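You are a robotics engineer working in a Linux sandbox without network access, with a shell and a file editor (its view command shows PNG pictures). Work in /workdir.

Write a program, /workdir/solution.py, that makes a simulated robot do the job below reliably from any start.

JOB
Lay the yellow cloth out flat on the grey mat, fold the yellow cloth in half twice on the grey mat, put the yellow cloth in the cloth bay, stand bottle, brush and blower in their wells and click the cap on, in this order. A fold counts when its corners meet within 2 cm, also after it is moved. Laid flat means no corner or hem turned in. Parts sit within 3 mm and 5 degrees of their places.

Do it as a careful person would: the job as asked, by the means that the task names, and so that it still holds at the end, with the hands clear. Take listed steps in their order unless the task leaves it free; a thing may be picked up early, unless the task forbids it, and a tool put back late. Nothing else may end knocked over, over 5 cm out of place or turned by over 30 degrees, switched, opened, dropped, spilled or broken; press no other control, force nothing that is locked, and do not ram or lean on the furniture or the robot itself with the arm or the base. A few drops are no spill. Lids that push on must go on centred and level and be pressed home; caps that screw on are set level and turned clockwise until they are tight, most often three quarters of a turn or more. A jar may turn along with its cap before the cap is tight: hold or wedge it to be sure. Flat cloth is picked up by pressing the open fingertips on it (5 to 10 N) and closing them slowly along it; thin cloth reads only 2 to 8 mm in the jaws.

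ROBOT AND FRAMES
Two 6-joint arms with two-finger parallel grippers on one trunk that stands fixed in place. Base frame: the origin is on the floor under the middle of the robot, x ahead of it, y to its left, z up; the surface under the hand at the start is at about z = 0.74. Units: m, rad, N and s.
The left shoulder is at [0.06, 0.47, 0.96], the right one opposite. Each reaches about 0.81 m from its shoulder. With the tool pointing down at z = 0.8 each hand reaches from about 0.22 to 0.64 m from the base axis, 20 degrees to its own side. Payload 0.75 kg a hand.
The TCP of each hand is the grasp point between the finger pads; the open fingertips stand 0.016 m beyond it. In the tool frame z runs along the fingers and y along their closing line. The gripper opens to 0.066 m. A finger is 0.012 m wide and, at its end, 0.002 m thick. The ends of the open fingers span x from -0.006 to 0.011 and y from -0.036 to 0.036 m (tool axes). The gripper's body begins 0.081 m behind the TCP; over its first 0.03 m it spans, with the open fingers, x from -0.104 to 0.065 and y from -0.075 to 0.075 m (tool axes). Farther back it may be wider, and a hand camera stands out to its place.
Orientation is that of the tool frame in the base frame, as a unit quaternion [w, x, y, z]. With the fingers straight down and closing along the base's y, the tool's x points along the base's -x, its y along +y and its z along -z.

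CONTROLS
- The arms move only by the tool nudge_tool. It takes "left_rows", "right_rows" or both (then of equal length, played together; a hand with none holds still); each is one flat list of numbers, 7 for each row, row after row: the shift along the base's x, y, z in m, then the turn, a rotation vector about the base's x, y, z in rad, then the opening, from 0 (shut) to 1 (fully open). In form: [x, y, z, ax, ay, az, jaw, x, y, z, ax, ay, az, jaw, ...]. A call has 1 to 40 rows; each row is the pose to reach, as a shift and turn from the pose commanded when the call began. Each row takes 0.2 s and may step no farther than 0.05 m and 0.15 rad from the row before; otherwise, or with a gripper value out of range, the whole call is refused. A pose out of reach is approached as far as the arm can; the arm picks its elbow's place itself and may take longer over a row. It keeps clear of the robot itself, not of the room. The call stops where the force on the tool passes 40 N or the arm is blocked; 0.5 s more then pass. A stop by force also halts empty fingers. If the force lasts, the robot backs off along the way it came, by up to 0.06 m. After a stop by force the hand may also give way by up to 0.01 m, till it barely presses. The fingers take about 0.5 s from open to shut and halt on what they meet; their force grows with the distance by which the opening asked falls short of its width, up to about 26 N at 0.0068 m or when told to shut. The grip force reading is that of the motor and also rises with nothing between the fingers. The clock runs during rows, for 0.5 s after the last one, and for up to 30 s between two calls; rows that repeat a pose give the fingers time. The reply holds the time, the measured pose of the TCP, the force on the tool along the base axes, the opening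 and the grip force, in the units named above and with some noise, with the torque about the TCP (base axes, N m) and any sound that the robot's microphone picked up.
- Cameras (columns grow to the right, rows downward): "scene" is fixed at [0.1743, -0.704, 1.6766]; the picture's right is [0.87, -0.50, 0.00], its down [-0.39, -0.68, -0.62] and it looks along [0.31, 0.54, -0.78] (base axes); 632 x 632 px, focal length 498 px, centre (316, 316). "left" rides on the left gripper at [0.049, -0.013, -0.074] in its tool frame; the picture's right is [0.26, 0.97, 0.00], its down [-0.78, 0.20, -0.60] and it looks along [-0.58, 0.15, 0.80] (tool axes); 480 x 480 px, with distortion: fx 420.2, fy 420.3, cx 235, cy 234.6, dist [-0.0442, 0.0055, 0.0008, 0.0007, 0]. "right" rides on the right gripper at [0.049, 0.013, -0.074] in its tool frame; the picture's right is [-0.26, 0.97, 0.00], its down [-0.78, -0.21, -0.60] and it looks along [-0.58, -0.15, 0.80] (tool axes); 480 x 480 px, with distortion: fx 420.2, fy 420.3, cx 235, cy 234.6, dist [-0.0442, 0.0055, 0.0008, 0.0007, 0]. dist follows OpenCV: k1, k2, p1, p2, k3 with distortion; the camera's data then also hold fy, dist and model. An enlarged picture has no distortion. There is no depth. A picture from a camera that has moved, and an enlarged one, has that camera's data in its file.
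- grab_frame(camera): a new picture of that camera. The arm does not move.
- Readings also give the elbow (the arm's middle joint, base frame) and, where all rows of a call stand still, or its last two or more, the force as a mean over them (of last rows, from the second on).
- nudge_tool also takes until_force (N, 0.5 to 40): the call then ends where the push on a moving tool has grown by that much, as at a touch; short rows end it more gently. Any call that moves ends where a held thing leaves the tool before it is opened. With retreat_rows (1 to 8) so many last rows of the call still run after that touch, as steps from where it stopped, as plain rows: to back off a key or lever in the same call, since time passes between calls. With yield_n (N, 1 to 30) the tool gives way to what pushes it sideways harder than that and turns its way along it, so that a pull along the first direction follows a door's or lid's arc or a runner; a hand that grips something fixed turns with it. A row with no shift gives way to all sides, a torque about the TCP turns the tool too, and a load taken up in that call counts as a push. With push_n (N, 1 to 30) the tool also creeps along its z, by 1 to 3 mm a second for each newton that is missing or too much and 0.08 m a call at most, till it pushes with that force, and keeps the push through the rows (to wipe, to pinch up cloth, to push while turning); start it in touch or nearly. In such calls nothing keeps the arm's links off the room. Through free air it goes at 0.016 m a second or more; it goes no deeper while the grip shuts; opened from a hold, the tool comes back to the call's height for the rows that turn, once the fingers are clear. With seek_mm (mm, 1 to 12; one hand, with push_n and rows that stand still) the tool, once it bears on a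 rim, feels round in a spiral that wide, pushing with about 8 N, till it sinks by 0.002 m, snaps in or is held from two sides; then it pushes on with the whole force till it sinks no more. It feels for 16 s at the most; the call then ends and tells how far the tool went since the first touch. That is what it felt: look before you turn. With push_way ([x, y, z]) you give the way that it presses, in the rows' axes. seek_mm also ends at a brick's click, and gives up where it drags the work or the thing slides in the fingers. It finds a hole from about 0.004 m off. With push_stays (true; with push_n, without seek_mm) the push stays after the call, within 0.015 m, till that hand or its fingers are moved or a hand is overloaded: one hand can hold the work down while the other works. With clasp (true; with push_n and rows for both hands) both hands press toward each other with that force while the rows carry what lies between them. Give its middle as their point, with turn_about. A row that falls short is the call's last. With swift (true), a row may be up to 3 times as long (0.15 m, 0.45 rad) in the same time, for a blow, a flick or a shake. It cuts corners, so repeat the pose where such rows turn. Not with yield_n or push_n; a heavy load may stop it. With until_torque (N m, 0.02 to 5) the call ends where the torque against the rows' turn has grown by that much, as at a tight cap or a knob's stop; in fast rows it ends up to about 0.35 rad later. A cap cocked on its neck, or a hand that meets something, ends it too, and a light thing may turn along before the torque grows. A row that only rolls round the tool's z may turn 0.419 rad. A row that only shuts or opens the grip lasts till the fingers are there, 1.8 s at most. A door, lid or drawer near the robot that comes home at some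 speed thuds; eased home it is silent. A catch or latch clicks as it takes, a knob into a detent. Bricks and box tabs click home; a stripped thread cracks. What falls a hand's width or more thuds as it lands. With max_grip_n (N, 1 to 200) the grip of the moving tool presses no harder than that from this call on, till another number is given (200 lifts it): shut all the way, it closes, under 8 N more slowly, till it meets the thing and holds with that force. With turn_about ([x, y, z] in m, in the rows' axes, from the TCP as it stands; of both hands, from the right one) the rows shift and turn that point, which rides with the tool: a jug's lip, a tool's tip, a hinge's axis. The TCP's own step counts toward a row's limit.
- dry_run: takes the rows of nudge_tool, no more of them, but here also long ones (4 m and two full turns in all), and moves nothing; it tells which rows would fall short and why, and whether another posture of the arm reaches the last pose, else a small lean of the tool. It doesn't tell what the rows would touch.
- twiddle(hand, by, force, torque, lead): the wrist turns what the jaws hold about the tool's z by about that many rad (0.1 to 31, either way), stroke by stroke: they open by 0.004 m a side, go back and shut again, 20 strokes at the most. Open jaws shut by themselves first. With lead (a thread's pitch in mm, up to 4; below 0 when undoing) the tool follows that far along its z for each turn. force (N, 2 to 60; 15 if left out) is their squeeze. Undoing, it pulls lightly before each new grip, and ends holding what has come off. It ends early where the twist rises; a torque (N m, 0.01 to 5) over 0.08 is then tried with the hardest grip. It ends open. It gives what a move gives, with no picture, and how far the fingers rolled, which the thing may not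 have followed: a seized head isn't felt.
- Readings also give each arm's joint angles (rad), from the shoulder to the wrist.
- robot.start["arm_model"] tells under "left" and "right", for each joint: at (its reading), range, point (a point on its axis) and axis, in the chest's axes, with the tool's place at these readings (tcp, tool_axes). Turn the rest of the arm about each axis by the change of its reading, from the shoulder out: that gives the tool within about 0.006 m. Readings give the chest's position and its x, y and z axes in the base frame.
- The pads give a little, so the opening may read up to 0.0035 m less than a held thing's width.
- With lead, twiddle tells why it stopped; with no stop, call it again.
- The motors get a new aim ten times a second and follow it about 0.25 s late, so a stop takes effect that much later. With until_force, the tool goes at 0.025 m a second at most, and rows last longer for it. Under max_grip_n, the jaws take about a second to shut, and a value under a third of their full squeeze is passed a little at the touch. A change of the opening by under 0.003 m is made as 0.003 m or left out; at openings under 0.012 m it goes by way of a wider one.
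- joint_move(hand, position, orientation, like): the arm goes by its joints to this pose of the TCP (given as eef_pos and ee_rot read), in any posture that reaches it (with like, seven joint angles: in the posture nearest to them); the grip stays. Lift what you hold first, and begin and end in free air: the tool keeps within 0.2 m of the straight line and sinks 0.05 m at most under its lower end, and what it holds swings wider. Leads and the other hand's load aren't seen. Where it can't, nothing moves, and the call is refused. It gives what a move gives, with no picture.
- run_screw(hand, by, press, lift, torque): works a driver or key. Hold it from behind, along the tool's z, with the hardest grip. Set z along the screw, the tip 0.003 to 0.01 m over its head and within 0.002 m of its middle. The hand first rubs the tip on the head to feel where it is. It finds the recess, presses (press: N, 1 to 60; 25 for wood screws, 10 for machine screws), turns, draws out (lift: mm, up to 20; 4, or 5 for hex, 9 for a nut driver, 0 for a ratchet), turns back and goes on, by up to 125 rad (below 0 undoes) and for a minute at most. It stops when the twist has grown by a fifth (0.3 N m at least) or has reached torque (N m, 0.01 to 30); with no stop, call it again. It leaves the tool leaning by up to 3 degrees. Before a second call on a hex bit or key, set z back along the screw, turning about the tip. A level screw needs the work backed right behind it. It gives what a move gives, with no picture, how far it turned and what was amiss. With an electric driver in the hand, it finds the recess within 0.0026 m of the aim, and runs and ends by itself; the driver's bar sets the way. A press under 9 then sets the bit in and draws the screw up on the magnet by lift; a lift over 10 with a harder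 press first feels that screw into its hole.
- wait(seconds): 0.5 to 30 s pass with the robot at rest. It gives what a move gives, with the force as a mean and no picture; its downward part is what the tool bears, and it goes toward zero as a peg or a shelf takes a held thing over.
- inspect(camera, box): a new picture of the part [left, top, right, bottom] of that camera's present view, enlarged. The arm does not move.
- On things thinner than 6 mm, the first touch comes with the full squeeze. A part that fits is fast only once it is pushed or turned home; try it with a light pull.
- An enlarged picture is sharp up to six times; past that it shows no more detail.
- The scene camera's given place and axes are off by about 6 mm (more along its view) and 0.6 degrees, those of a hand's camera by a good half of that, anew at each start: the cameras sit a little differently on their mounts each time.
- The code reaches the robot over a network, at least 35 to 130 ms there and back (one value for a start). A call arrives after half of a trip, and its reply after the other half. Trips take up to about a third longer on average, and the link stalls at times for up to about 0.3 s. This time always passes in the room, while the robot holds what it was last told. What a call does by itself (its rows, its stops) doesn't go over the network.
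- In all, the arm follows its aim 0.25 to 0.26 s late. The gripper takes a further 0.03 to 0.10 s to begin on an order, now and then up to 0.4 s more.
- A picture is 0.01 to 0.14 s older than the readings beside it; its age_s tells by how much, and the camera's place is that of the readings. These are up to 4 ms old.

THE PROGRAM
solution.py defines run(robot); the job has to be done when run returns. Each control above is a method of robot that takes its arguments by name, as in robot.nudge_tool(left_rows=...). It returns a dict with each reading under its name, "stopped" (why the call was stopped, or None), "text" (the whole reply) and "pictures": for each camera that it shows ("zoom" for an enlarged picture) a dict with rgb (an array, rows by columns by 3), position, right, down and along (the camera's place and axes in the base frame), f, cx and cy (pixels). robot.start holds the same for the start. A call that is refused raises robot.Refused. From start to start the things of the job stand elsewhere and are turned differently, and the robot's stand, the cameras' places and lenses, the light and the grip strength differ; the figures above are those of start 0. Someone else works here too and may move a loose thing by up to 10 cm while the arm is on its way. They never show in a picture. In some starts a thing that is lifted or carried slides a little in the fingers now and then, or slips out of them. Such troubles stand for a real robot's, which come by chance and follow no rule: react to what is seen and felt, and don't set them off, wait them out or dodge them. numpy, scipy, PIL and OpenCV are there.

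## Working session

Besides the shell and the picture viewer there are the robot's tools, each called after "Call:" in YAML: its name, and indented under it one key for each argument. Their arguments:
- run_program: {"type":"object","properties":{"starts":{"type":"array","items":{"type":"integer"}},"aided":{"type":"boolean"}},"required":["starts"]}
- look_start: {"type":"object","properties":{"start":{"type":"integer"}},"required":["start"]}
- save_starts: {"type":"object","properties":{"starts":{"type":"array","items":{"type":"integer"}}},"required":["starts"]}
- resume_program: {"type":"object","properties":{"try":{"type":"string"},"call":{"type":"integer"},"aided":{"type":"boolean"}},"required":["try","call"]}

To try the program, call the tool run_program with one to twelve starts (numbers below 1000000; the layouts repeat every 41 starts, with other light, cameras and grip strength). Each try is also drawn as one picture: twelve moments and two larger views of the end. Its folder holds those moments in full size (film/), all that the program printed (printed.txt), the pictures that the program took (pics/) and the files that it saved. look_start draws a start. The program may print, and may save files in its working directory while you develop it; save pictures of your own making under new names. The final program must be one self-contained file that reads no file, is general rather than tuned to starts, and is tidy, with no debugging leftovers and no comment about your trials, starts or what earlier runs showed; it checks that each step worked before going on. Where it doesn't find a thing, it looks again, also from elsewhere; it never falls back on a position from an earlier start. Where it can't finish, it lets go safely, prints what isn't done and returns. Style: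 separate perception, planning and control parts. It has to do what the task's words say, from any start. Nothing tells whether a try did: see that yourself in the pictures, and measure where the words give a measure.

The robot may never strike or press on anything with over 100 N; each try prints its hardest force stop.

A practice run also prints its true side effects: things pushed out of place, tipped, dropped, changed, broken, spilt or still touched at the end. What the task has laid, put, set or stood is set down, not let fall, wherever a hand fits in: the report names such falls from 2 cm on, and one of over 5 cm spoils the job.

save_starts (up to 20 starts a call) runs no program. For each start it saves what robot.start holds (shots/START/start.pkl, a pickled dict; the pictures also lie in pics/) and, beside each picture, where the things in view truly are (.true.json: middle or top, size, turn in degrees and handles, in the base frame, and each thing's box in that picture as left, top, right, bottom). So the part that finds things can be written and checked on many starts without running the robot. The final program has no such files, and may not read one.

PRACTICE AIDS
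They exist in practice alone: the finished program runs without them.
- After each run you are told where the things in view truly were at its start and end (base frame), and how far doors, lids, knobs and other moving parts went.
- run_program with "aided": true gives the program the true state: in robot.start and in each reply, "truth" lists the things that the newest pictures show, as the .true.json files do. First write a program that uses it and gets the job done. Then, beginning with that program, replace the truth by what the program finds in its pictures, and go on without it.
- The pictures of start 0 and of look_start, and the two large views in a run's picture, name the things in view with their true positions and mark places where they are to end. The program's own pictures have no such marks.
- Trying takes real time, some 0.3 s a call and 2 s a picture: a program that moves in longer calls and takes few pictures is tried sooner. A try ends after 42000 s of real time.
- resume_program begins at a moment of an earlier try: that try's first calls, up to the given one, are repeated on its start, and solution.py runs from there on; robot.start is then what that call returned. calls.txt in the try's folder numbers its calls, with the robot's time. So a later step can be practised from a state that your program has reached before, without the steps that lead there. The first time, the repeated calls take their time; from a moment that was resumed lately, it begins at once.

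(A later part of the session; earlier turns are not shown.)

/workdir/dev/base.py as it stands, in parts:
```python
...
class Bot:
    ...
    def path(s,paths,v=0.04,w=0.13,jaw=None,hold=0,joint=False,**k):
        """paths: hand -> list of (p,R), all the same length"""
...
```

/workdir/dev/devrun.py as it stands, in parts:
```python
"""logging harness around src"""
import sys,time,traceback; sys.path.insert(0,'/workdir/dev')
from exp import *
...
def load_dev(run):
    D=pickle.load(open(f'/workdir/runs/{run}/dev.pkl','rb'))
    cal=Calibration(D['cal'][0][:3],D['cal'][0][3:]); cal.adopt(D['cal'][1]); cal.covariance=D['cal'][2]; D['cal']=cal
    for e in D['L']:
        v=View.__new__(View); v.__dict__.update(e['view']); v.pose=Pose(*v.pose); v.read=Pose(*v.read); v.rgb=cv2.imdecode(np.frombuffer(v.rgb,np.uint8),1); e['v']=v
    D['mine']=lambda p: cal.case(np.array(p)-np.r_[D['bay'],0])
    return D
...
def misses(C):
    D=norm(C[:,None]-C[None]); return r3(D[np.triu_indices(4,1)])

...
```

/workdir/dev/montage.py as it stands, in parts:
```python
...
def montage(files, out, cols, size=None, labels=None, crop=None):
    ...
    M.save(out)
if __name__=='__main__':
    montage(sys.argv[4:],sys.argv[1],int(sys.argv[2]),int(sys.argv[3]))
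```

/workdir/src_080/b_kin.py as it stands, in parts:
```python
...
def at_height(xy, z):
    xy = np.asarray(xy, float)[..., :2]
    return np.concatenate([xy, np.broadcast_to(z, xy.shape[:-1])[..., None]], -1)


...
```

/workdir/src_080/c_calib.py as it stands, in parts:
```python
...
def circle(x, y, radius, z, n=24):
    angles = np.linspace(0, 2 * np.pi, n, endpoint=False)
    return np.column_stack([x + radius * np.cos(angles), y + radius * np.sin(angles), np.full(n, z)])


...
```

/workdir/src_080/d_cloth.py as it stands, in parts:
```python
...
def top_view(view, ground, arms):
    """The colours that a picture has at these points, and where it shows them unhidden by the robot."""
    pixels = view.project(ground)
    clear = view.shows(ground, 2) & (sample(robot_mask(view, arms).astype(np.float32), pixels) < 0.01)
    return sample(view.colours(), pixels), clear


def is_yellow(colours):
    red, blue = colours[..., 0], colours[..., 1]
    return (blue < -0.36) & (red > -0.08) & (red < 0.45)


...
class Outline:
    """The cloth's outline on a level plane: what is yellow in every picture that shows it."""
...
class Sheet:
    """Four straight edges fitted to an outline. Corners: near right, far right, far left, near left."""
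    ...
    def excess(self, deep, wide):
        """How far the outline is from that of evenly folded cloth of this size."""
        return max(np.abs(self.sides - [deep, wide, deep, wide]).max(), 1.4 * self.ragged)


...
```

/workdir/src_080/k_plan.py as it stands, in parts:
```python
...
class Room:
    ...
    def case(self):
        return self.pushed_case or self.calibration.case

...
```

```bash
cd /workdir/dev; cat > folddata.py <<'E'
"""collect the pictures of the fold checks"""
import sys; sys.path.insert(0,'/workdir/dev')
from devrun import *
def collect(pat):
    out=[]
    for f in sorted(glob.glob(f'/workdir/runs/{pat}_start*/dev.pkl')):
        run=f.split('/')[-2]; D=load_dev(run); last=None
        for e in D['events']:
            if e['kind']=='outline' and e['stage']=='st' and D['cal'].case.inv()(e['centre'])[1]<.1 and last: e=dict(e,kind='fold',stage=3,far=last['far'],near=last['near'])
            if e['kind']!='fold': continue
            last=e
            V=[l['v'] for l in D['L'] if e['n']-(1 if e['stage']<3 else 0)<=l['n']<=e['n']]
            Z=[l['v'] for l in D['L'] if e['n']<l['n']<=e['n']+3 and l['v'].focal[0]>1000]
            o=Outline.__new__(Outline); o.points,o.known=e['points'],e['known']; o.centre=o.points.mean(0)
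            out.append(dict(run=run.replace('_start','_'),e=e,V=V,Z=Z,cal=D['cal'],o=o,sh=Sheet(o),stage=e['stage'],C=e['C']))
    return out
if __name__=='__main__':
    S=collect('07[89]')+collect('080'); pickle.dump(S,open('/tmp/folds.pkl','wb')); print(len(S))
E
cat > t_fold.py <<'E'
from folddata import *
S=collect('07[89]')+collect('080')
def rect(s,v,z,cell=.001):
    sh=s['sh']; a,b=np.meshgrid(np.arange(sh.sides[0]/2+.025,-sh.sides[0]/2-.025,-cell),np.arange(.1,-.1,-cell),indexing='ij')
    G=at_height(sh.centre+a[...,None]*sh.ahead+b[...,None]*sh.across,z); col,clear=top_view(v,G,s['cal'].arm)
    g=col[...,2]; m=np.median(g[is_yellow(col)&clear]); img=np.clip(150+(g-m)*420,0,255).astype(np.uint8); img=np.dstack([img]*3).copy(); img[~is_yellow(col)]//=np.array([3,3,1],np.uint8)
    for k,c in enumerate(np.r_[s['e']['far'],s['e']['near']]):
        p=s['C'][c]-sh.centre; cv2.circle(img,(int((.1-p@sh.across)/cell),int((sh.sides[0]/2+.025-p@sh.ahead)/cell)),2,[(255,0,0),(255,128,0),(0,200,0),(0,255,255)][k],-1)
    return img
T=[];N=[]
for s in S:
    if s['stage']==2:
        for v in s['V']:
            T.append(rect(s,v,TABLE+.01)); N.append('%s %s %d'%(s['run'][1:],v.camera[0],max(misses(s['C']))))
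print(len(T)); montage(T,'/tmp/a.png',8,250,N)
E
python t_fold.py
```

```text
62
```

View /tmp/a.png

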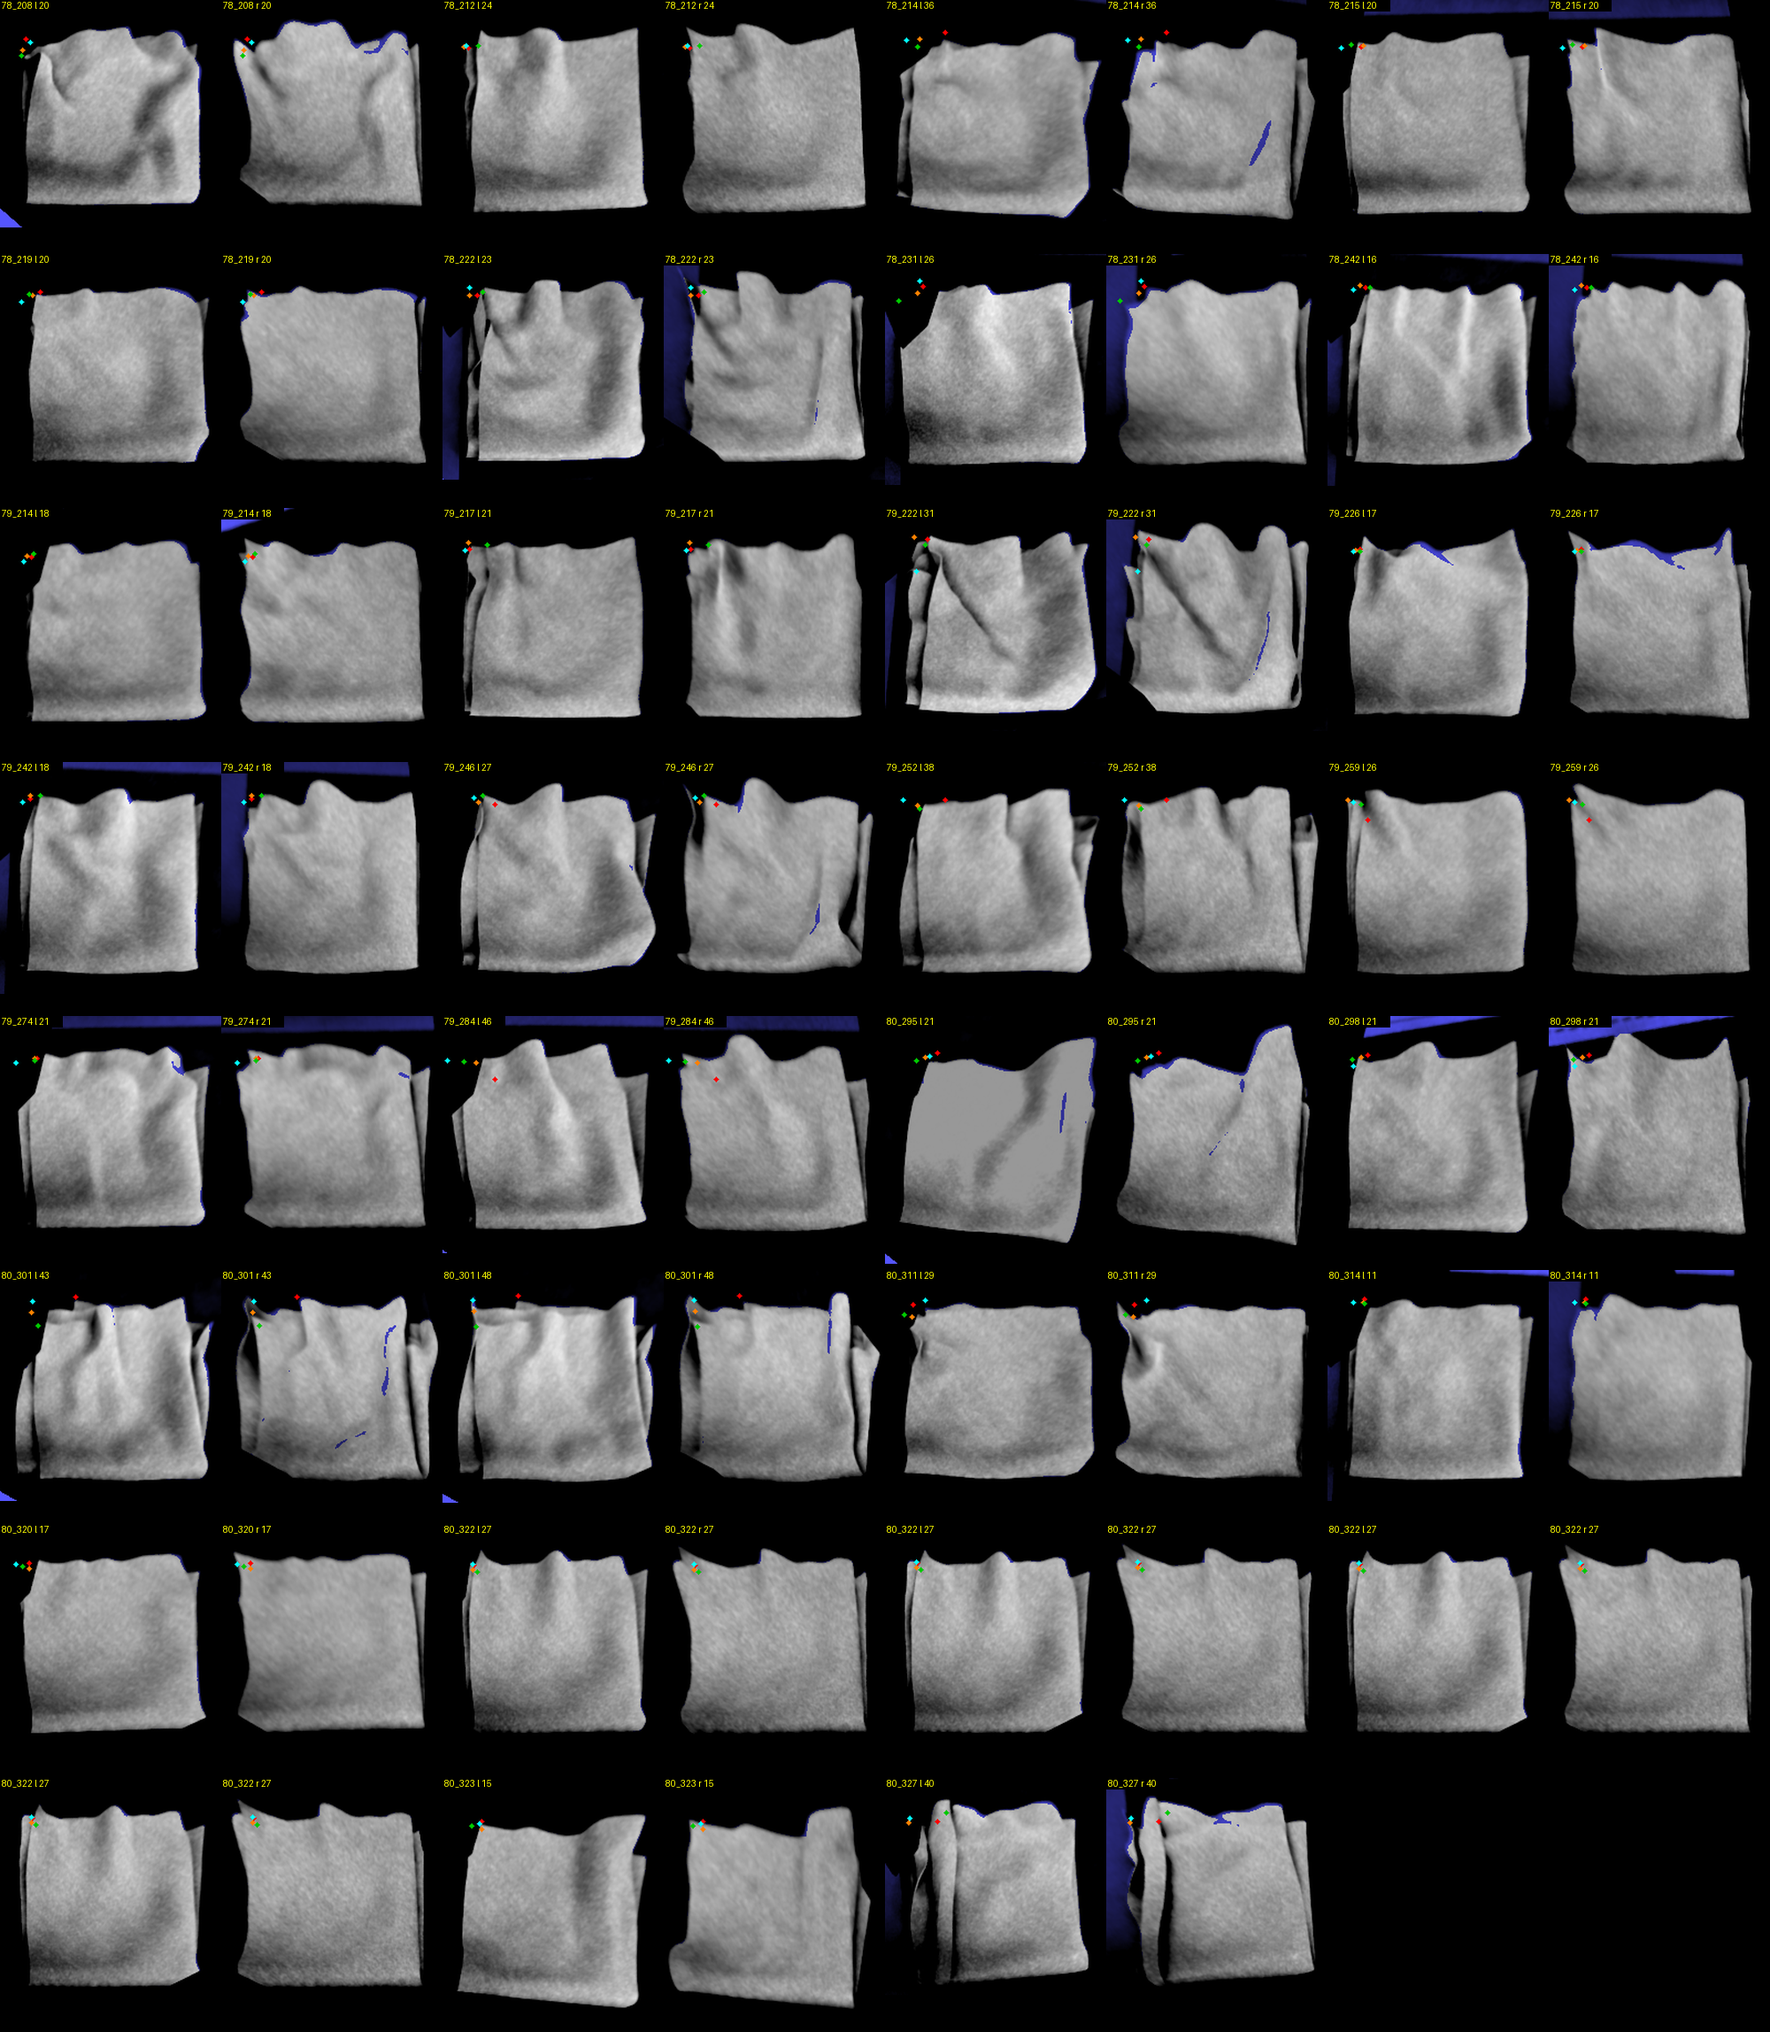

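```bash
cd /workdir/dev; cat > t_fold.py <<'E'
from folddata import *
S=collect('07[89]')+collect('080')
def rect(s,v,z,cell=.001):
    sh=s['sh']; a,b=np.meshgrid(np.arange(sh.sides[0]/2+.025,-sh.sides[0]/2-.025,-cell),np.arange(.1,-.1,-cell),indexing='ij')
    G=at_height(sh.centre+a[...,None]*sh.ahead+b[...,None]*sh.across,z); col,clear=top_view(v,G,s['cal'].arm)
    g=col[...,2]; m=np.median(g[is_yellow(col)&clear]); img=np.clip(200+(g-m)*220,0,255).astype(np.uint8); img=np.dstack([img]*3).copy(); img[~is_yellow(col)]//=np.array([3,3,1],np.uint8)
    for k,c in enumerate(np.r_[s['e']['far'],s['e']['near']]):
        p=s['C'][c]-sh.centre; cv2.circle(img,(int((.1-p@sh.across)/cell),int((sh.sides[0]/2+.025-p@sh.ahead)/cell)),2,[(255,0,0),(255,128,0),(0,200,0),(0,255,255)][k],-1)
    return img
T=[];N=[];seen={}
for s in S:
    xy=max(misses(s['C']*[1,1,0]))
    if s['stage']==2: seen[s['run']]=(xy,max(misses(s['C'])))
    if s['stage']==3:
        for v in s['V']:
            T.append(rect(s,v,BAY_FLOOR+.008)); N.append('%s mat %d/%d bay %d/%d e%d'%(s['run'][1:],*seen[s['run']],xy,max(misses(s['C'])),1000*s['sh'].excess(.155,.153)))
print(len(T)); montage(T,'/tmp/a.png',7,280,N)
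T=[];N=[]
for s in S:
    if s['stage']==1:
        K=s['C']; sh=s['sh']; R=np.array([sh.ahead,sh.across]).T
        v=[v for v in s['V'] if v.camera=='right'][0]; T.append(rect(s,v,TABLE+.004)); N.append('%s '%(s['run'][1:])+' '.join('%d,%d'%tuple(1000*(K[p[1]]-K[p[0]])@R) for p in (s['e']['far'],s['e']['near'])))
T=[cv2.copyMakeBorder(t,0,0,0,0,0) for t in T]
W=np.zeros((3*385,12*165,3),np.uint8)
for k,(t,n) in enumerate(zip(T,N)):
    t=t[:370,:165]; W[k//12*385+14:k//12*385+14+t.shape[0],k%12*165:k%12*165+165]=t; cv2.putText(W,n,(k%12*165,k//12*385+11),0,.4,(255,255,0))
cv2.imwrite('/tmp/b.png',W[...,::-1])
E
python t_fold.py
```

```text
25Traceback (most recent call last):
  File "/workdir/dev/t_fold.py", line 22, in <module>
    v=[v for v in s['V'] if v.camera=='right'][0]; T.append(rect(s,v,TABLE+.004)); N.append('%s '%(s['run'][1:])+' '.join('%d,%d'%tuple(1000*(K[p[1]]-K[p[0]])@R) for p in (s['e']['far'],s['e']['near'])))
      ~~~~~~~~~~~~~~~~~~~~~~~~~~~~~~~~~~~~~~~~^^^
IndexError: list index out of range
```

View /tmp/a.png

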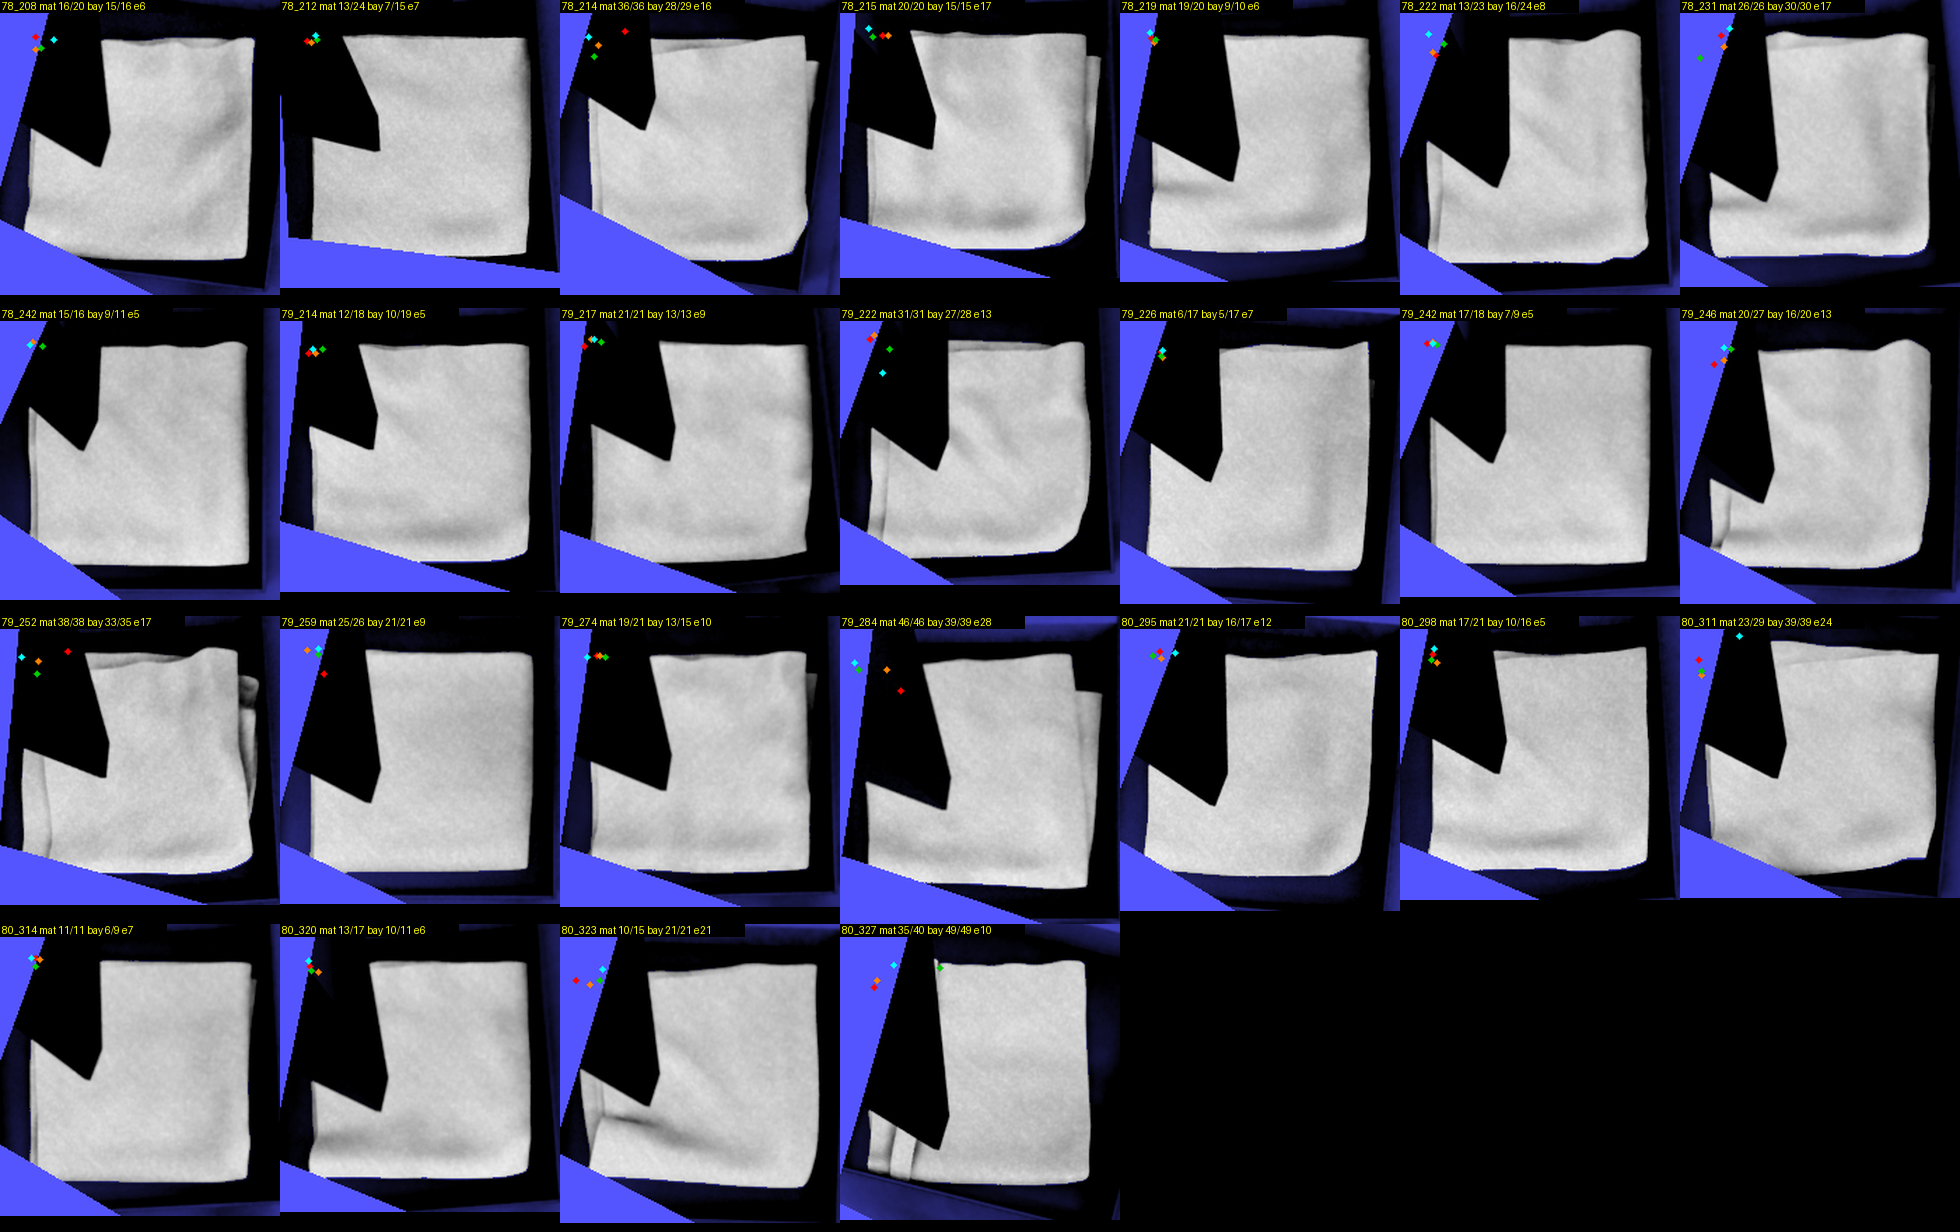

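View /tmp/b.png

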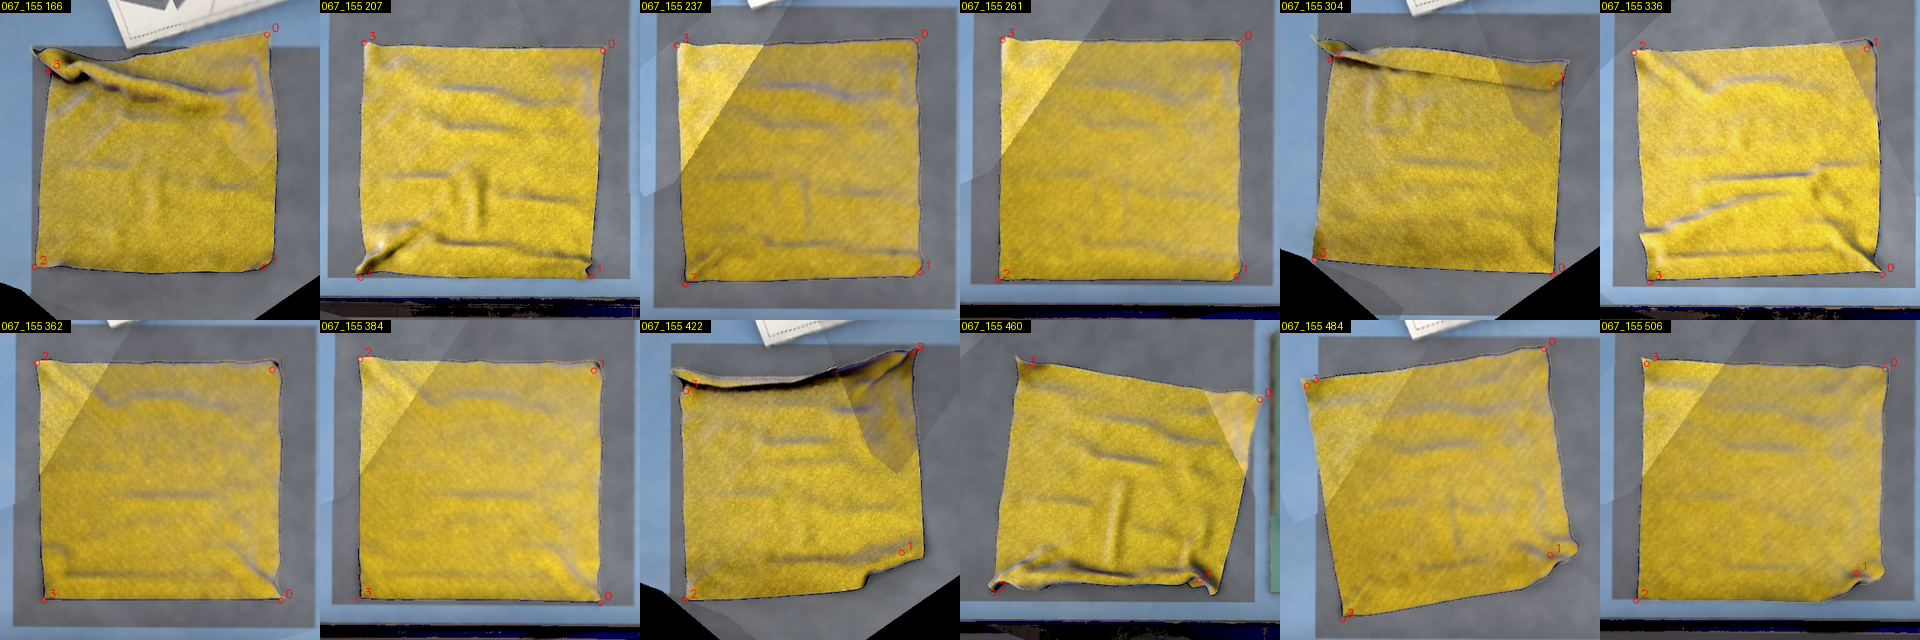

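```bash
cd /workdir/dev; cat > t_fold2.py <<'E'
from folddata import *
S=collect('07[89]')+collect('080'); R={}
for s in S:
    sh=s['sh']; M=np.array([sh.ahead,sh.across,UP]).T; K=s['C'][np.r_[s['e']['far'],s['e']['near']]]@M*1000
    r=R.setdefault(s['run'],{})
    if s['stage']==1: r[1]=np.r_[(K[1]-K[0])[:2],(K[3]-K[2])[:2]]
    else: r.setdefault(s['stage'],(K-K[0]))
A=[]
for run,r in R.items():
    if 3 not in r: continue
    f=lambda K:' '.join('%3d,%3d,%2d'%tuple(k) for k in K[[1,3,2]])
    print(run,'F1 far %3d,%3d near %3d,%3d'%tuple(r[1]),'| mat',f(r[2]),'| bay',f(r[3]))
    A.append(np.r_[r[1],r[2][[1,3,2]].ravel(),r[3][[1,3,2]].ravel()])
A=np.array(A); m=np.median(A,0); print(m.round()); print((1.48*np.median(np.abs(A-m),0)).round())
E
python t_fold2.py
```

```text
078_208 F1 far  -8,  0 near  -9,-13 | mat  -9,  2, 7  -3, -4, 5 -15,  3,12 | bay  -9,  0, 9  -1,-12, 4  -8, -3, 8
078_212 F1 far   0,  4 near   1,  3 | mat   0,  4, 1   1,  2, 8   2, -8,21 | bay   0, -3, 1   4, -5, 6   1, -6,13
078_214 F1 far  -8, 22 near  -5, 13 | mat  -5, 23,-2  -6, 35,-2 -12, 24, 4 | bay  -9, 18,-2  -3, 25,-2 -18, 21, 4
078_215 F1 far   0,  0 near   0, 10 | mat   1, -1, 2   0, 17, 0   1,  9, 9 | bay   0, -3, 0   4, 10, 2  -1,  6, 5
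078_219 F1 far  -3,  4 near  -4,  3 | mat  -2,  6, 5  -8, 16, 6  -1,  9, 9 | bay  -3, -2, 1   3,  1, 4  -1, -3, 9
078_222 F1 far   0,  5 near   2, 13 | mat   0,  6, 3   7,  6,21   2, -5,14 | bay   1,  1, 2  15,  4,17   8, -6, 9
078_231 F1 far  -4,  4 near  -8,-11 | mat  -5,  5, 0   5,  2, 1 -12, 22, 2 | bay  -7, -1, 2   5, -5, 3 -15, 15, 3
078_242 F1 far   2,  4 near   2, 14 | mat   2,  4, 1  -2, 11, 4   0, -3, 8 | bay   0, -1, 1   0,  1, 3  -2, -7, 8
079_214 F1 far   0,  6 near   2,  2 | mat   0,  4, 1  -4,  7,14   3, -1,18 | bay   0, -4, 1   3, -2,12   3, -9,16
079_217 F1 far   6,  2 near   5, 18 | mat   6,  0, 2   0,  4, 4   4,-16, 4 | bay   4, -5, 0   4, -7, 1   2,-12, 3
079_222 F1 far   2, 11 near  11, 12 | mat   2, 11,-4 -29,  9,-3  -4,  1,12 | bay   3, -2, 4 -23, -9, 2  -7,-14,12
079_226 F1 far   1,  4 near  -1,  3 | mat   0,  4, 0  -1,  6, 2  -1,  0,17 | bay  -3, -1,-1   1, -1, 1  -2,  0,16
079_242 F1 far   3,  0 near   0, 12 | mat   2,  0, 2  -2,  7, 4   2, -9, 8 | bay   1, -3, 2   0, -3, 3   0, -7, 6
079_246 F1 far   0, 21 near   2, 11 | mat   1, 15, 0   5, 19,18   7, 10, 9 | bay   2, -7,-2  11, -7,15  10,-12, 7
079_252 F1 far  -5, 23 near  -1, 14 | mat  -5, 24, 1   0, 38, 5  -8, 22,12 | bay  -7, 21, 1  -4, 32,10 -16, 22, 6
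079_259 F1 far  18, 17 near   5, 13 | mat  18, 17, 6  16, 12, 9  14,  5,18 | bay  17, 11, 4  18,  3, 6  14,  3,10
079_274 F1 far   0, -2 near   0, 16 | mat   0,  1, 4  -4, 18, 3  -2,  1,15 | bay   0, -1, 4   0,  6, 6   0, -6,14
079_284 F1 far   3, 18 near   0, 12 | mat  15, 16,-1  17, 42, 0  16, 27,13 | bay  14, 10, 0  19, 33,-1  14, 30, 8
080_295 F1 far  -6,  9 near  -8,-12 | mat  -4, 11, 0  -3,  7, 2  -7, 19, 2 | bay  -5,  0, 1   0,-10, 2  -3,  5, 3
080_298 F1 far  -2,  7 near  -4, -5 | mat  -1,  6, 0 -10, 13, 5  -4, 14,15 | bay  -5, -2, 2   4,  0, 6  -4,  1,15
080_311 F1 far  -9,  0 near -10,-24 | mat -10,  0, 1   4,-11,-1  -9,  7,16 | bay -11, -1, 1  17,-28,-1  -8, -1, 9
080_314 F1 far  -2,  1 near  -1,  6 | mat  -2,  1, 2  -3, 10, 4  -3,  0, 5 | bay   0, -3, 2   0,  2, 4  -6,  0, 7
080_320 F1 far  -4,  1 near  -4,  3 | mat  -4,  0, 1  -1, 11, 2  -3,  5,16 | bay  -3, -6,-1   3,  0, 3  -2, -1, 7
080_323 F1 far  -6,  0 near  -3,-13 | mat  -6,  0, 1  -1,  2, 7  -3,  9,11 | bay  -3, -9,-3   7,-19, 2   0,-16, 5
080_327 F1 far   1, 24 near  -1, 25 | mat   0, 26, 0   3, 25,14   7, -8,19 | bay   5, -2, 2  16,-14, 7  14,-46, 0
[ 0.  5. -1. 10. -1.  5.  1. -2. 10.  4. -2.  6. 12. -1. -2.  1.  4. -1.  3. -2. -3.  8.]
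[ 5.  6.  5. 10.  5.  6.  1.  4.  9.  4.  7. 12.  6.  5.  3.  1.  6.  9.  3.  6. 10.  4.]
```

```bash
cd /workdir; ls -d src_* dev/src_* 2>/dev/null | tail -5; for k in 078 079 080; do echo $k; grep -n "drift" $(ls -d src_$k dev/src_$k old/src_$k 2>/dev/null | head -1)/n_cloth.py | cut -c1-170; done; cd dev; cat pinchoff.py; python pinchoff.py 078; python pinchoff.py 079; python pinchoff.py 080
```

```text
src_073
src_077
src_078
src_079
src_080
078
411:        drift = {"left": -0.002, "right": 0.0055}  # of a pinch, ahead
412:        points = {hand: edge + SIDE[hand] * 0.011 * sheet.across - drift[hand] * sheet.ahead for hand, edge in edges.items()}
079
418:        drift = {"left": -0.002, "right": 0.0055}  # of a pinch, ahead
419:        points = {hand: edge + SIDE[hand] * 0.011 * sheet.across - drift[hand] * sheet.ahead for hand, edge in edges.items()}
080
418:        drift = {"left": -0.002, "right": 0.0055}  # of a pinch, ahead
419:        points = {hand: edge + SIDE[hand] * 0.011 * sheet.across - drift[hand] * sheet.ahead for hand, edge in edges.items()}
import sys,re,glob,ast,pickle,numpy as np; sys.path.insert(0,'/workdir/dev')
from lib import *
from devrun import load_dev
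rows=[]
for run in sorted(sum([glob.glob(f'/workdir/runs/{n}_start*') for n in sys.argv[1:]],[])):
    try: L=open(run+'/log.txt').read().split('\n'); calls=pickle.load(open(run+'/calls.pkl','rb'))
    except: continue
    for i,l in enumerate(L):
        if 'FLAT after' not in l: continue
        blk=L[i:i+8]
        pd=[x for x in blk if 'pinched' in x]; hg=[x for x in blk if ' hang ' in x]
        if not(pd and hg): continue
        def parse(x):
            a=x[x.index('{'):x.index('}')+1]; b=x[x.index('}')+1:].strip()
            return ast.literal_eval(a),(ast.literal_eval(b) if b else None)
        Q,(C,_)=parse(pd[0]); H,(K,_)=parse(hg[0]); C=np.array(C,float); K=np.array(K,float)
        n=int(re.match(r'\[(\d+)',pd[0])[1]); j=[k for k,c in enumerate(calls) if c.get('n')==n][0]
        D=load_dev(run.split('/')[-1]); cal=D['cal']; C0=1e3*[e for e in D['events'] if e['kind']=='outline' and e['n']<n][-1]['C']
        for h,hand in zip('lr',('left','right')):
            T=np.array(Q[h][2],float); k=np.argsort(np.abs(C[:,1]-T[1]))[:2]; k=k[np.argsort(C[k,0])]
            d0=np.linalg.norm(C[k]-T,axis=1); d1=np.linalg.norm(K[k]-np.array(H[h][2]),axis=1)
            P=[cal.arm[hand].tool(read_joints(hand,calls[j-m]['r'])) for m in (1,0)]; way=unit(at_height(C0[k[1]]-C0[k[0]],0)); mid=C0[k].mean(0)
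            off=[(1e3*p(TIP)-mid)@way for p in P]; inn=(1e3*P[0](TIP)-mid)@np.cross(UP,way)*SIDE[hand]
            rows.append((h,off[0],off[1],inn,np.degrees(P[0].r[2,1]*np.sign(P[0].r[0,1])),norm(C0[k[1]]-C0[k[0]]),Q[h][3]*1e3,*((C[k]-C0[k])@way),*d1,d1[1]-d1[0],run.split('/')[-1].replace('start','')))
for r in sorted(rows): print('%s off %+.1f %+.1f in %2.0f roll %+.1f len %.0f op %.1f moved %+.0f %+.0f hang %d %d (%+d) %s'%r)
l off +4.6 +5.1 in 13 roll +0.1 len 310 op 2.0 moved +16 -9 hang 148 145 (-2) 078_242
l off +5.8 +7.1 in 11 roll +0.2 len 312 op 2.7 moved +20 -9 hang 142 144 (+1) 078_222
l off +5.9 +6.4 in 15 roll +0.5 len 311 op 2.2 moved +18 -8 hang 147 145 (-1) 078_219
l off +6.0 +5.1 in 14 roll +0.9 len 311 op 2.3 moved +16 -55 hang 147 134 (-13) 078_208
l off +6.3 +7.1 in 13 roll +0.1 len 315 op 2.2 moved +20 -9 hang 146 145 (-1) 078_214
l off +7.3 +8.5 in 15 roll +1.0 len 316 op 2.6 moved +24 -7 hang 145 144 (+0) 078_215
l off +7.5 +8.1 in 12 roll +0.1 len 313 op 2.4 moved +19 -9 hang 146 143 (-2) 078_212
l off +7.7 +10.1 in 10 roll +0.5 len 312 op 1.7 moved +34 -14 hang 144 143 (+0) 078_229
l off +9.3 +11.7 in 12 roll +0.3 len 312 op 2.2 moved +27 -23 hang 147 133 (-13) 078_231
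r off -4.9 -5.1 in 14 roll +0.7 len 309 op 2.2 moved +13 -18 hang 132 129 (-2) 078_212
r off -4.2 -2.3 in 13 roll +0.5 len 310 op 2.3 moved +20 -16 hang 136 138 (+2) 078_222
r off -3.8 -1.8 in 12 roll +0.1 len 312 op 7.5 moved +20 -10 hang 141 140 (+0) 078_214
r off -3.5 -1.9 in 11 roll +0.4 len 307 op 2.2 moved +16 -15 hang 140 128 (-11) 078_219
r off -2.4 -1.3 in 10 roll +0.4 len 309 op 2.2 moved +13 -17 hang 136 130 (-5) 078_215
r off -2.4 -2.2 in 13 roll +0.7 len 312 op 2.7 moved +12 -15 hang 142 133 (-8) 078_229
r off -2.1 -2.0 in 13 roll +0.9 len 314 op 2.3 moved +14 -16 hang 138 134 (-3) 078_242
r off -1.7 -0.7 in 13 roll +0.5 len 313 op 2.2 moved +14 -15 hang 138 132 (-6) 078_231
r off +1.1 +3.1 in 14 roll +0.5 len 313 op 2.3 moved +16 -12 hang 134 132 (-2) 078_208
l off +2.7 +3.0 in 16 roll +0.7 len 309 op 2.3 moved +20 -12 hang 143 145 (+1) 079_274
l off +3.5 +3.8 in 12 roll -0.0 len 314 op 2.2 moved +18 -10 hang 149 147 (-1) 079_242
l off +5.0 +5.6 in 10 roll +0.3 len 310 op 8.4 moved +14 -13 hang 145 141 (-4) 079_284
l off +5.2 +6.2 in 13 roll +0.2 len 311 op 8.7 moved +16 -12 hang 134 140 (+5) 079_239
l off +6.2 +5.6 in 11 roll +0.2 len 316 op 2.4 moved +18 -12 hang 149 146 (-2) 079_214
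l off +6.2 +6.7 in 13 roll +0.4 len 312 op 2.3 moved +20 -9 hang 148 145 (-2) 079_259
l off +6.3 +6.7 in 10 roll +0.4 len 313 op 2.3 moved +20 -10 hang 144 143 (-1) 079_252
l off +6.4 +7.0 in 13 roll +0.4 len 312 op 2.4 moved +18 -8 hang 147 145 (-1) 079_217
l off +7.2 +7.5 in 13 roll +0.6 len 311 op 2.3 moved +20 -11 hang 147 141 (-6) 079_246
l off +7.2 +7.2 in  9 roll +0.4 len 309 op 2.3 moved +19 -12 hang 145 140 (-5) 079_269
l off +8.0 +8.4 in 16 roll +0.9 len 311 op 1.9 moved +20 -5 hang 148 143 (-4) 079_226
l off +8.6 +9.6 in 12 roll +0.2 len 302 op 2.3 moved +18 -12 hang 143 134 (-8) 079_222
r off -6.9 -4.7 in 13 roll +0.3 len 315 op 2.5 moved +27 -18 hang 133 136 (+3) 079_269
r off -6.7 -6.6 in  4 roll +0.8 len 301 op 2.3 moved +16 -15 hang 128 133 (+4) 079_259
r off -5.2 -3.1 in 15 roll +0.5 len 309 op 2.2 moved +14 -13 hang 136 132 (-4) 079_214
r off -4.4 -3.0 in 13 roll +1.0 len 314 op 7.6 moved +17 -15 hang 132 137 (+4) 079_222
r off -4.4 -4.0 in 10 roll +0.7 len 304 op 2.5 moved +14 -16 hang 130 130 (+0) 079_284
r off -4.2 -2.0 in 14 roll +0.2 len 314 op 2.3 moved +35 -17 hang 136 131 (-5) 079_239
r off -2.1 -0.8 in 12 roll +0.7 len 315 op 7.0 moved +18 -15 hang 143 132 (-10) 079_242
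r off -2.0 -0.8 in 13 roll +0.3 len 312 op 8.6 moved +13 -13 hang 139 134 (-5) 079_246
r off -1.0 +0.1 in 12 roll +0.5 len 317 op 2.0 moved +50 -13 hang 127 148 (+21) 079_252
r off +0.3 +1.4 in 15 roll +0.4 len 314 op 2.2 moved +18 -14 hang 137 131 (-6) 079_226
r off +1.3 +1.6 in 14 roll +0.9 len 312 op 2.3 moved +14 -16 hang 131 133 (+1) 079_274
r off +1.6 +3.3 in 10 roll +0.8 len 311 op 2.4 moved +17 -12 hang 140 133 (-7) 079_217
l off -2.8 -0.4 in  8 roll +0.5 len 301 op 2.4 moved +21 -8 hang 136 145 (+9) 080_305
l off +1.9 +3.2 in 14 roll +0.3 len 306 op 2.4 moved +18 -9 hang 141 144 (+3) 080_301
l off +3.4 +4.7 in 17 roll +0.2 len 311 op 2.6 moved +18 -10 hang 146 144 (-2) 080_327
l off +4.7 +4.1 in 16 roll +0.3 len 315 op 2.3 moved +18 -11 hang 147 146 (-1) 080_320
l off +4.7 +5.0 in 14 roll +0.2 len 316 op 2.5 moved +19 -11 hang 147 147 (+0) 080_314
l off +5.1 +5.4 in 12 roll +0.6 len 313 op 2.0 moved +24 -16 hang 147 136 (-10) 080_323
l off +5.5 +5.9 in 12 roll +0.3 len 312 op 2.2 moved +27 -18 hang 147 135 (-12) 080_298
l off +7.2 +8.6 in 15 roll +0.5 len 313 op 2.3 moved +30 -15 hang 147 134 (-12) 080_295
l off +8.8 +9.2 in 16 roll +0.6 len 313 op 2.2 moved +13 -16 hang 158 134 (-23) 080_311
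l off +10.2 +10.6 in  6 roll +0.4 len 307 op 7.6 moved +16 -12 hang 147 136 (-10) 080_322
r off -5.1 -3.2 in 13 roll +0.3 len 313 op 2.5 moved +26 -17 hang 132 144 (+11) 080_295
r off -4.0 -3.5 in 10 roll +0.9 len 311 op 2.6 moved +15 -15 hang 140 140 (+0) 080_327
r off -3.2 -2.4 in 13 roll +0.2 len 317 op 2.2 moved +11 -17 hang 145 140 (-5) 080_298
r off -2.8 -1.6 in 13 roll +0.8 len 316 op 8.8 moved +16 -12 hang 148 142 (-6) 080_305
r off -1.3 +0.0 in 13 roll +0.4 len 315 op 2.2 moved +14 -15 hang 146 139 (-7) 080_323
r off -0.9 -1.1 in 14 roll +0.9 len 304 op 7.8 moved +15 -13 hang 130 143 (+13) 080_301
r off -0.6 +0.5 in 14 roll +0.6 len 313 op 2.2 moved +17 -14 hang 145 139 (-5) 080_311
r off -0.2 +1.8 in 10 roll +0.3 len 314 op 2.6 moved +18 -13 hang 145 138 (-7) 080_320
r off -0.0 +0.3 in 16 roll +0.5 len 314 op 2.5 moved +14 -15 hang 146 140 (-5) 080_322
r off +4.1 +5.2 in 13 roll +1.2 len 315 op 2.5 moved +20 -11 hang 148 141 (-6) 080_314
```

```bash
cd /workdir; grep -l "shake_out" runs/0[6-9]*/log.txt | tr '\n' ' '; echo; for f in $(grep -l "shake_out" runs/0[6-9]*/log.txt); do echo "== $f"; grep -n -B7 "shake_out" $f | grep -E "pinch|shake_out|FAILED" | cut -c1-230; done | head -70
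```

```text
runs/073_start167/log.txt runs/073_start171/log.txt runs/073_start173/log.txt runs/073_start176/log.txt runs/073_start178/log.txt runs/073_start179/log.txt runs/073_start184/log.txt runs/073_start188/log.txt runs/073_start190/log.txt runs/073_start195/log.txt runs/073_start198/log.txt runs/079_start269/log.txt runs/080_start322/log.txt 
== runs/073_start167/log.txt
83-[229 375] pinch {'r': ([334, 2, 742], (2.61), (0.0), 0.6)}
84-[234 382] pinched {'r': (3, 24, [336, 4, 743], 0.0078)} ([[623, -21, 749], [617, -16, 744], [312, 11, 742], [325, 15, 761]], 0.45)
89:[240 397] ACT shake_out ([[414, 111, 744], [499, 74, 744], [450, 139, 746], [428, -118, 760]], 0.29)
== runs/073_start171/log.txt
153-[407 722] pinch {'r': ([522, -317, 754], (0.88), (0.0), 0.6)}
154-[412 734] pinched {'r': (3, 17, [526, -319, 756], 0.0034)} ([[534, -298, 755], [537, -294, 754], [539, -305, 762], [528, -302, 755]], 0.23)
156:[412 734] shake_out raised Failed('the right hand cannot hold the cloth there')
== runs/073_start173/log.txt
141-[448 650] pinch {'r': ([546, -18, 742], (0.72), (0.5), 0.6)}
142-[453 663] pinched {'r': (1, 11, [552, -14, 746], 0.0027)} ([[568, -2, 754], [543, -15, 740], [560, -4, 741], [572, 1, 741]], 0.25)
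147:[459 678] ACT shake_out ([[413, -173, 741], [448, 108, 759], [394, 65, 741], [405, 132, 761]], 0.32)
== runs/073_start176/log.txt
114-[316 518] pinch {'r': ([320, -24, 742], (-0.47), (0.0), 0.35)}
115-[322 526] pinched {'r': (1, 24, [324, -19, 743], 0.0008)} ([[296, -11, 742], [316, 3, 741], [619, -39, 747], [599, -21, 741]], 0.5)
117:[323 532] shake_out raised Failed('the cloth slipped out')
118:[323 532] FAILED shake the cloth slipped out ['shake_out', 'drag', 'lay', 'carry']
123:[332 545] shake_out raised Failed('the cloth is out of reach')
124:[332 545] FAILED shake the cloth is out of reach ['start_anew', '<lambda>', 'shake_out', 'plan_shake']
129:[335 549] shake_out raised Failed('the cloth is out of reach')
130:[335 549] FAILED shake the cloth is out of reach ['start_anew', '<lambda>', 'shake_out', 'plan_shake']
135:[338 552] shake_out raised Failed('the cloth is out of reach')
136:[338 552] FAILED shake the cloth is out of reach ['start_anew', '<lambda>', 'shake_out', 'plan_shake']
== runs/073_start178/log.txt
71-[221 360] pinch {'r': ([566, -28, 742], (0.98), (0.6), 0.35)}
72-[227 370] pinched {'r': (2, 21, [569, -26, 747], 0.0028)} ([[578, 4, 743], [580, 5, 741], [579, -9, 752], [577, 6, 747]], 0.25)
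77:[233 387] ACT shake_out ([[475, 45, 741], [488, 101, 771], [473, -186, 746], [444, 101, 760]], 0.3)
== runs/073_start179/log.txt
106-[332 478] pinch {'r': ([527, -422, 754], (0.82), (0.0), 0.6)}
107-[338 495] pinched {'r': (0, 18, [532, -421, 756], 0.0031)} ([[544, -408, 753], [549, -404, 752], [551, -399, 775], [551, -399, 771]], 0.24)
112:[344 523] ACT shake_out ([[543, 61, 743], [531, 43, 743], [476, -190, 754], [484, -184, 748]], 0.37)
== runs/073_start184/log.txt
104-[294 475] pinch {'r': ([557, -12, 742], (0.94), (0.6), 0.35)}
105-[300 487] pinched {'r': (0, 14, [560, -11, 748], 0.0011)} ([[571, -8, 740], [566, 11, 741], [573, 19, 743], [566, 11, 747]], 0.25)
107:[301 494] shake_out raised Failed('the cloth slipped out')
108:[301 494] FAILED shake the cloth slipped out ['shake_out', 'drag', 'lay', 'carry']
== runs/073_start188/log.txt
70-[202 335] pinch {'r': ([575, -18, 742], (0.86), (0.7), 0.35)}
71-[207 342] pinched {'r': (1, 22, [579, -16, 748], 0.0019)} ([[590, 9, 743], [588, 3, 741], [591, -1, 765], [587, 12, 745]], 0.25)
76:[213 359] ACT shake_out ([[463, 47, 742], [497, 81, 753], [435, -153, 744], [477, 140, 754]], 0.29)
== runs/073_start190/log.txt
79-[235 377] pinch {'r': ([560, -28, 742], (0.98), (0.6), 0.35)}
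80-[240 385] pinched {'r': (1, 21, [564, -25, 747], 0.0017)} ([[571, -6, 742], [572, -7, 741], [574, -6, 765], [586, -1, 744]], 0.26)
85:[246 401] ACT shake_out ([[377, 56, 741], [440, 75, 769], [410, -233, 742], [414, 64, 749]], 0.33)
== runs/073_start195/log.txt
81-[246 401] pinch {'r': ([554, -4, 742], (1.06), (0.7), 0.6)}
82-[252 415] pinched {'r': (0, 18, [559, -1, 748], 0.0025)} ([[566, 13, 742], [567, 18, 741], [560, 22, 752], [567, 29, 744]], 0.25)
87:[258 433] ACT shake_out ([[439, 36, 741], [485, 35, 752], [470, -233, 741], [445, 49, 747]], 0.35)
== runs/073_start198/log.txt
117-[318 537] pinch {'r': ([311, -19, 742], (-0.41), (0.0), 0.35)}
118-[323 549] pinched {'r': (3, 13, [313, -13, 743], 0.0027)} ([[283, 6, 748], [591, 12, 741], [611, -59, 744], [301, -10, 740]], 0.51)
123:[329 564] ACT shake_out ([[377, -125, 752], [478, 46, 758], [406, 22, 741], [394, 117, 768]], 0.32)
== runs/079_start269/log.txt
115-[337 513] pinch {'r': ([328, -25, 742], (-0.35), (0.0), 0.6)}
116-[343 526] pinched {'r': (1, 22, [329, -23, 744], 0.0081)} ([[598, -30, 741], [313, -8, 740], [303, -30, 741], [601, -41, 742]], 0.4)
119:[344 528] shake_out raised Failed('the cloth slipped out')
120:[344 528] FAILED f1 the cloth slipped out ['shake_out', 'drag', 'lay', 'carry']
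122-[350 538] pinch {'r': ([592, -16, 742], (0.96), (0.8), 0.6)}
123-[355 546] pinched {'r': (0, 11, [597, -13, 746], 0.0025)} ([[592, -24, 745], [326, 2, 741], [313, -23, 741], [590, -31, 741]], 0.39)
128:[361 568] ACT shake_out ([[441, -150, 742], [475, 55, 741], [442, 76, 741], [443, -156, 744]], 0.33)
== runs/080_start322/log.txt
109-[256 388] pinch {'r': ([476, 4, 742], (1.71), (0.5), 0.6)}
110-[261 394] pinched {'r': (2, 104, [480, 6, 746], 0.0092)} ([[584, 25, 742], [587, 24, 741], [580, 29, 766], [590, 26, 749]], 0.24)
115:[267 409] ACT shake_out ([[403, -115, 754], [432, -65, 741], [455, -98, 777], [446, -100, 764]], 0.17)
```

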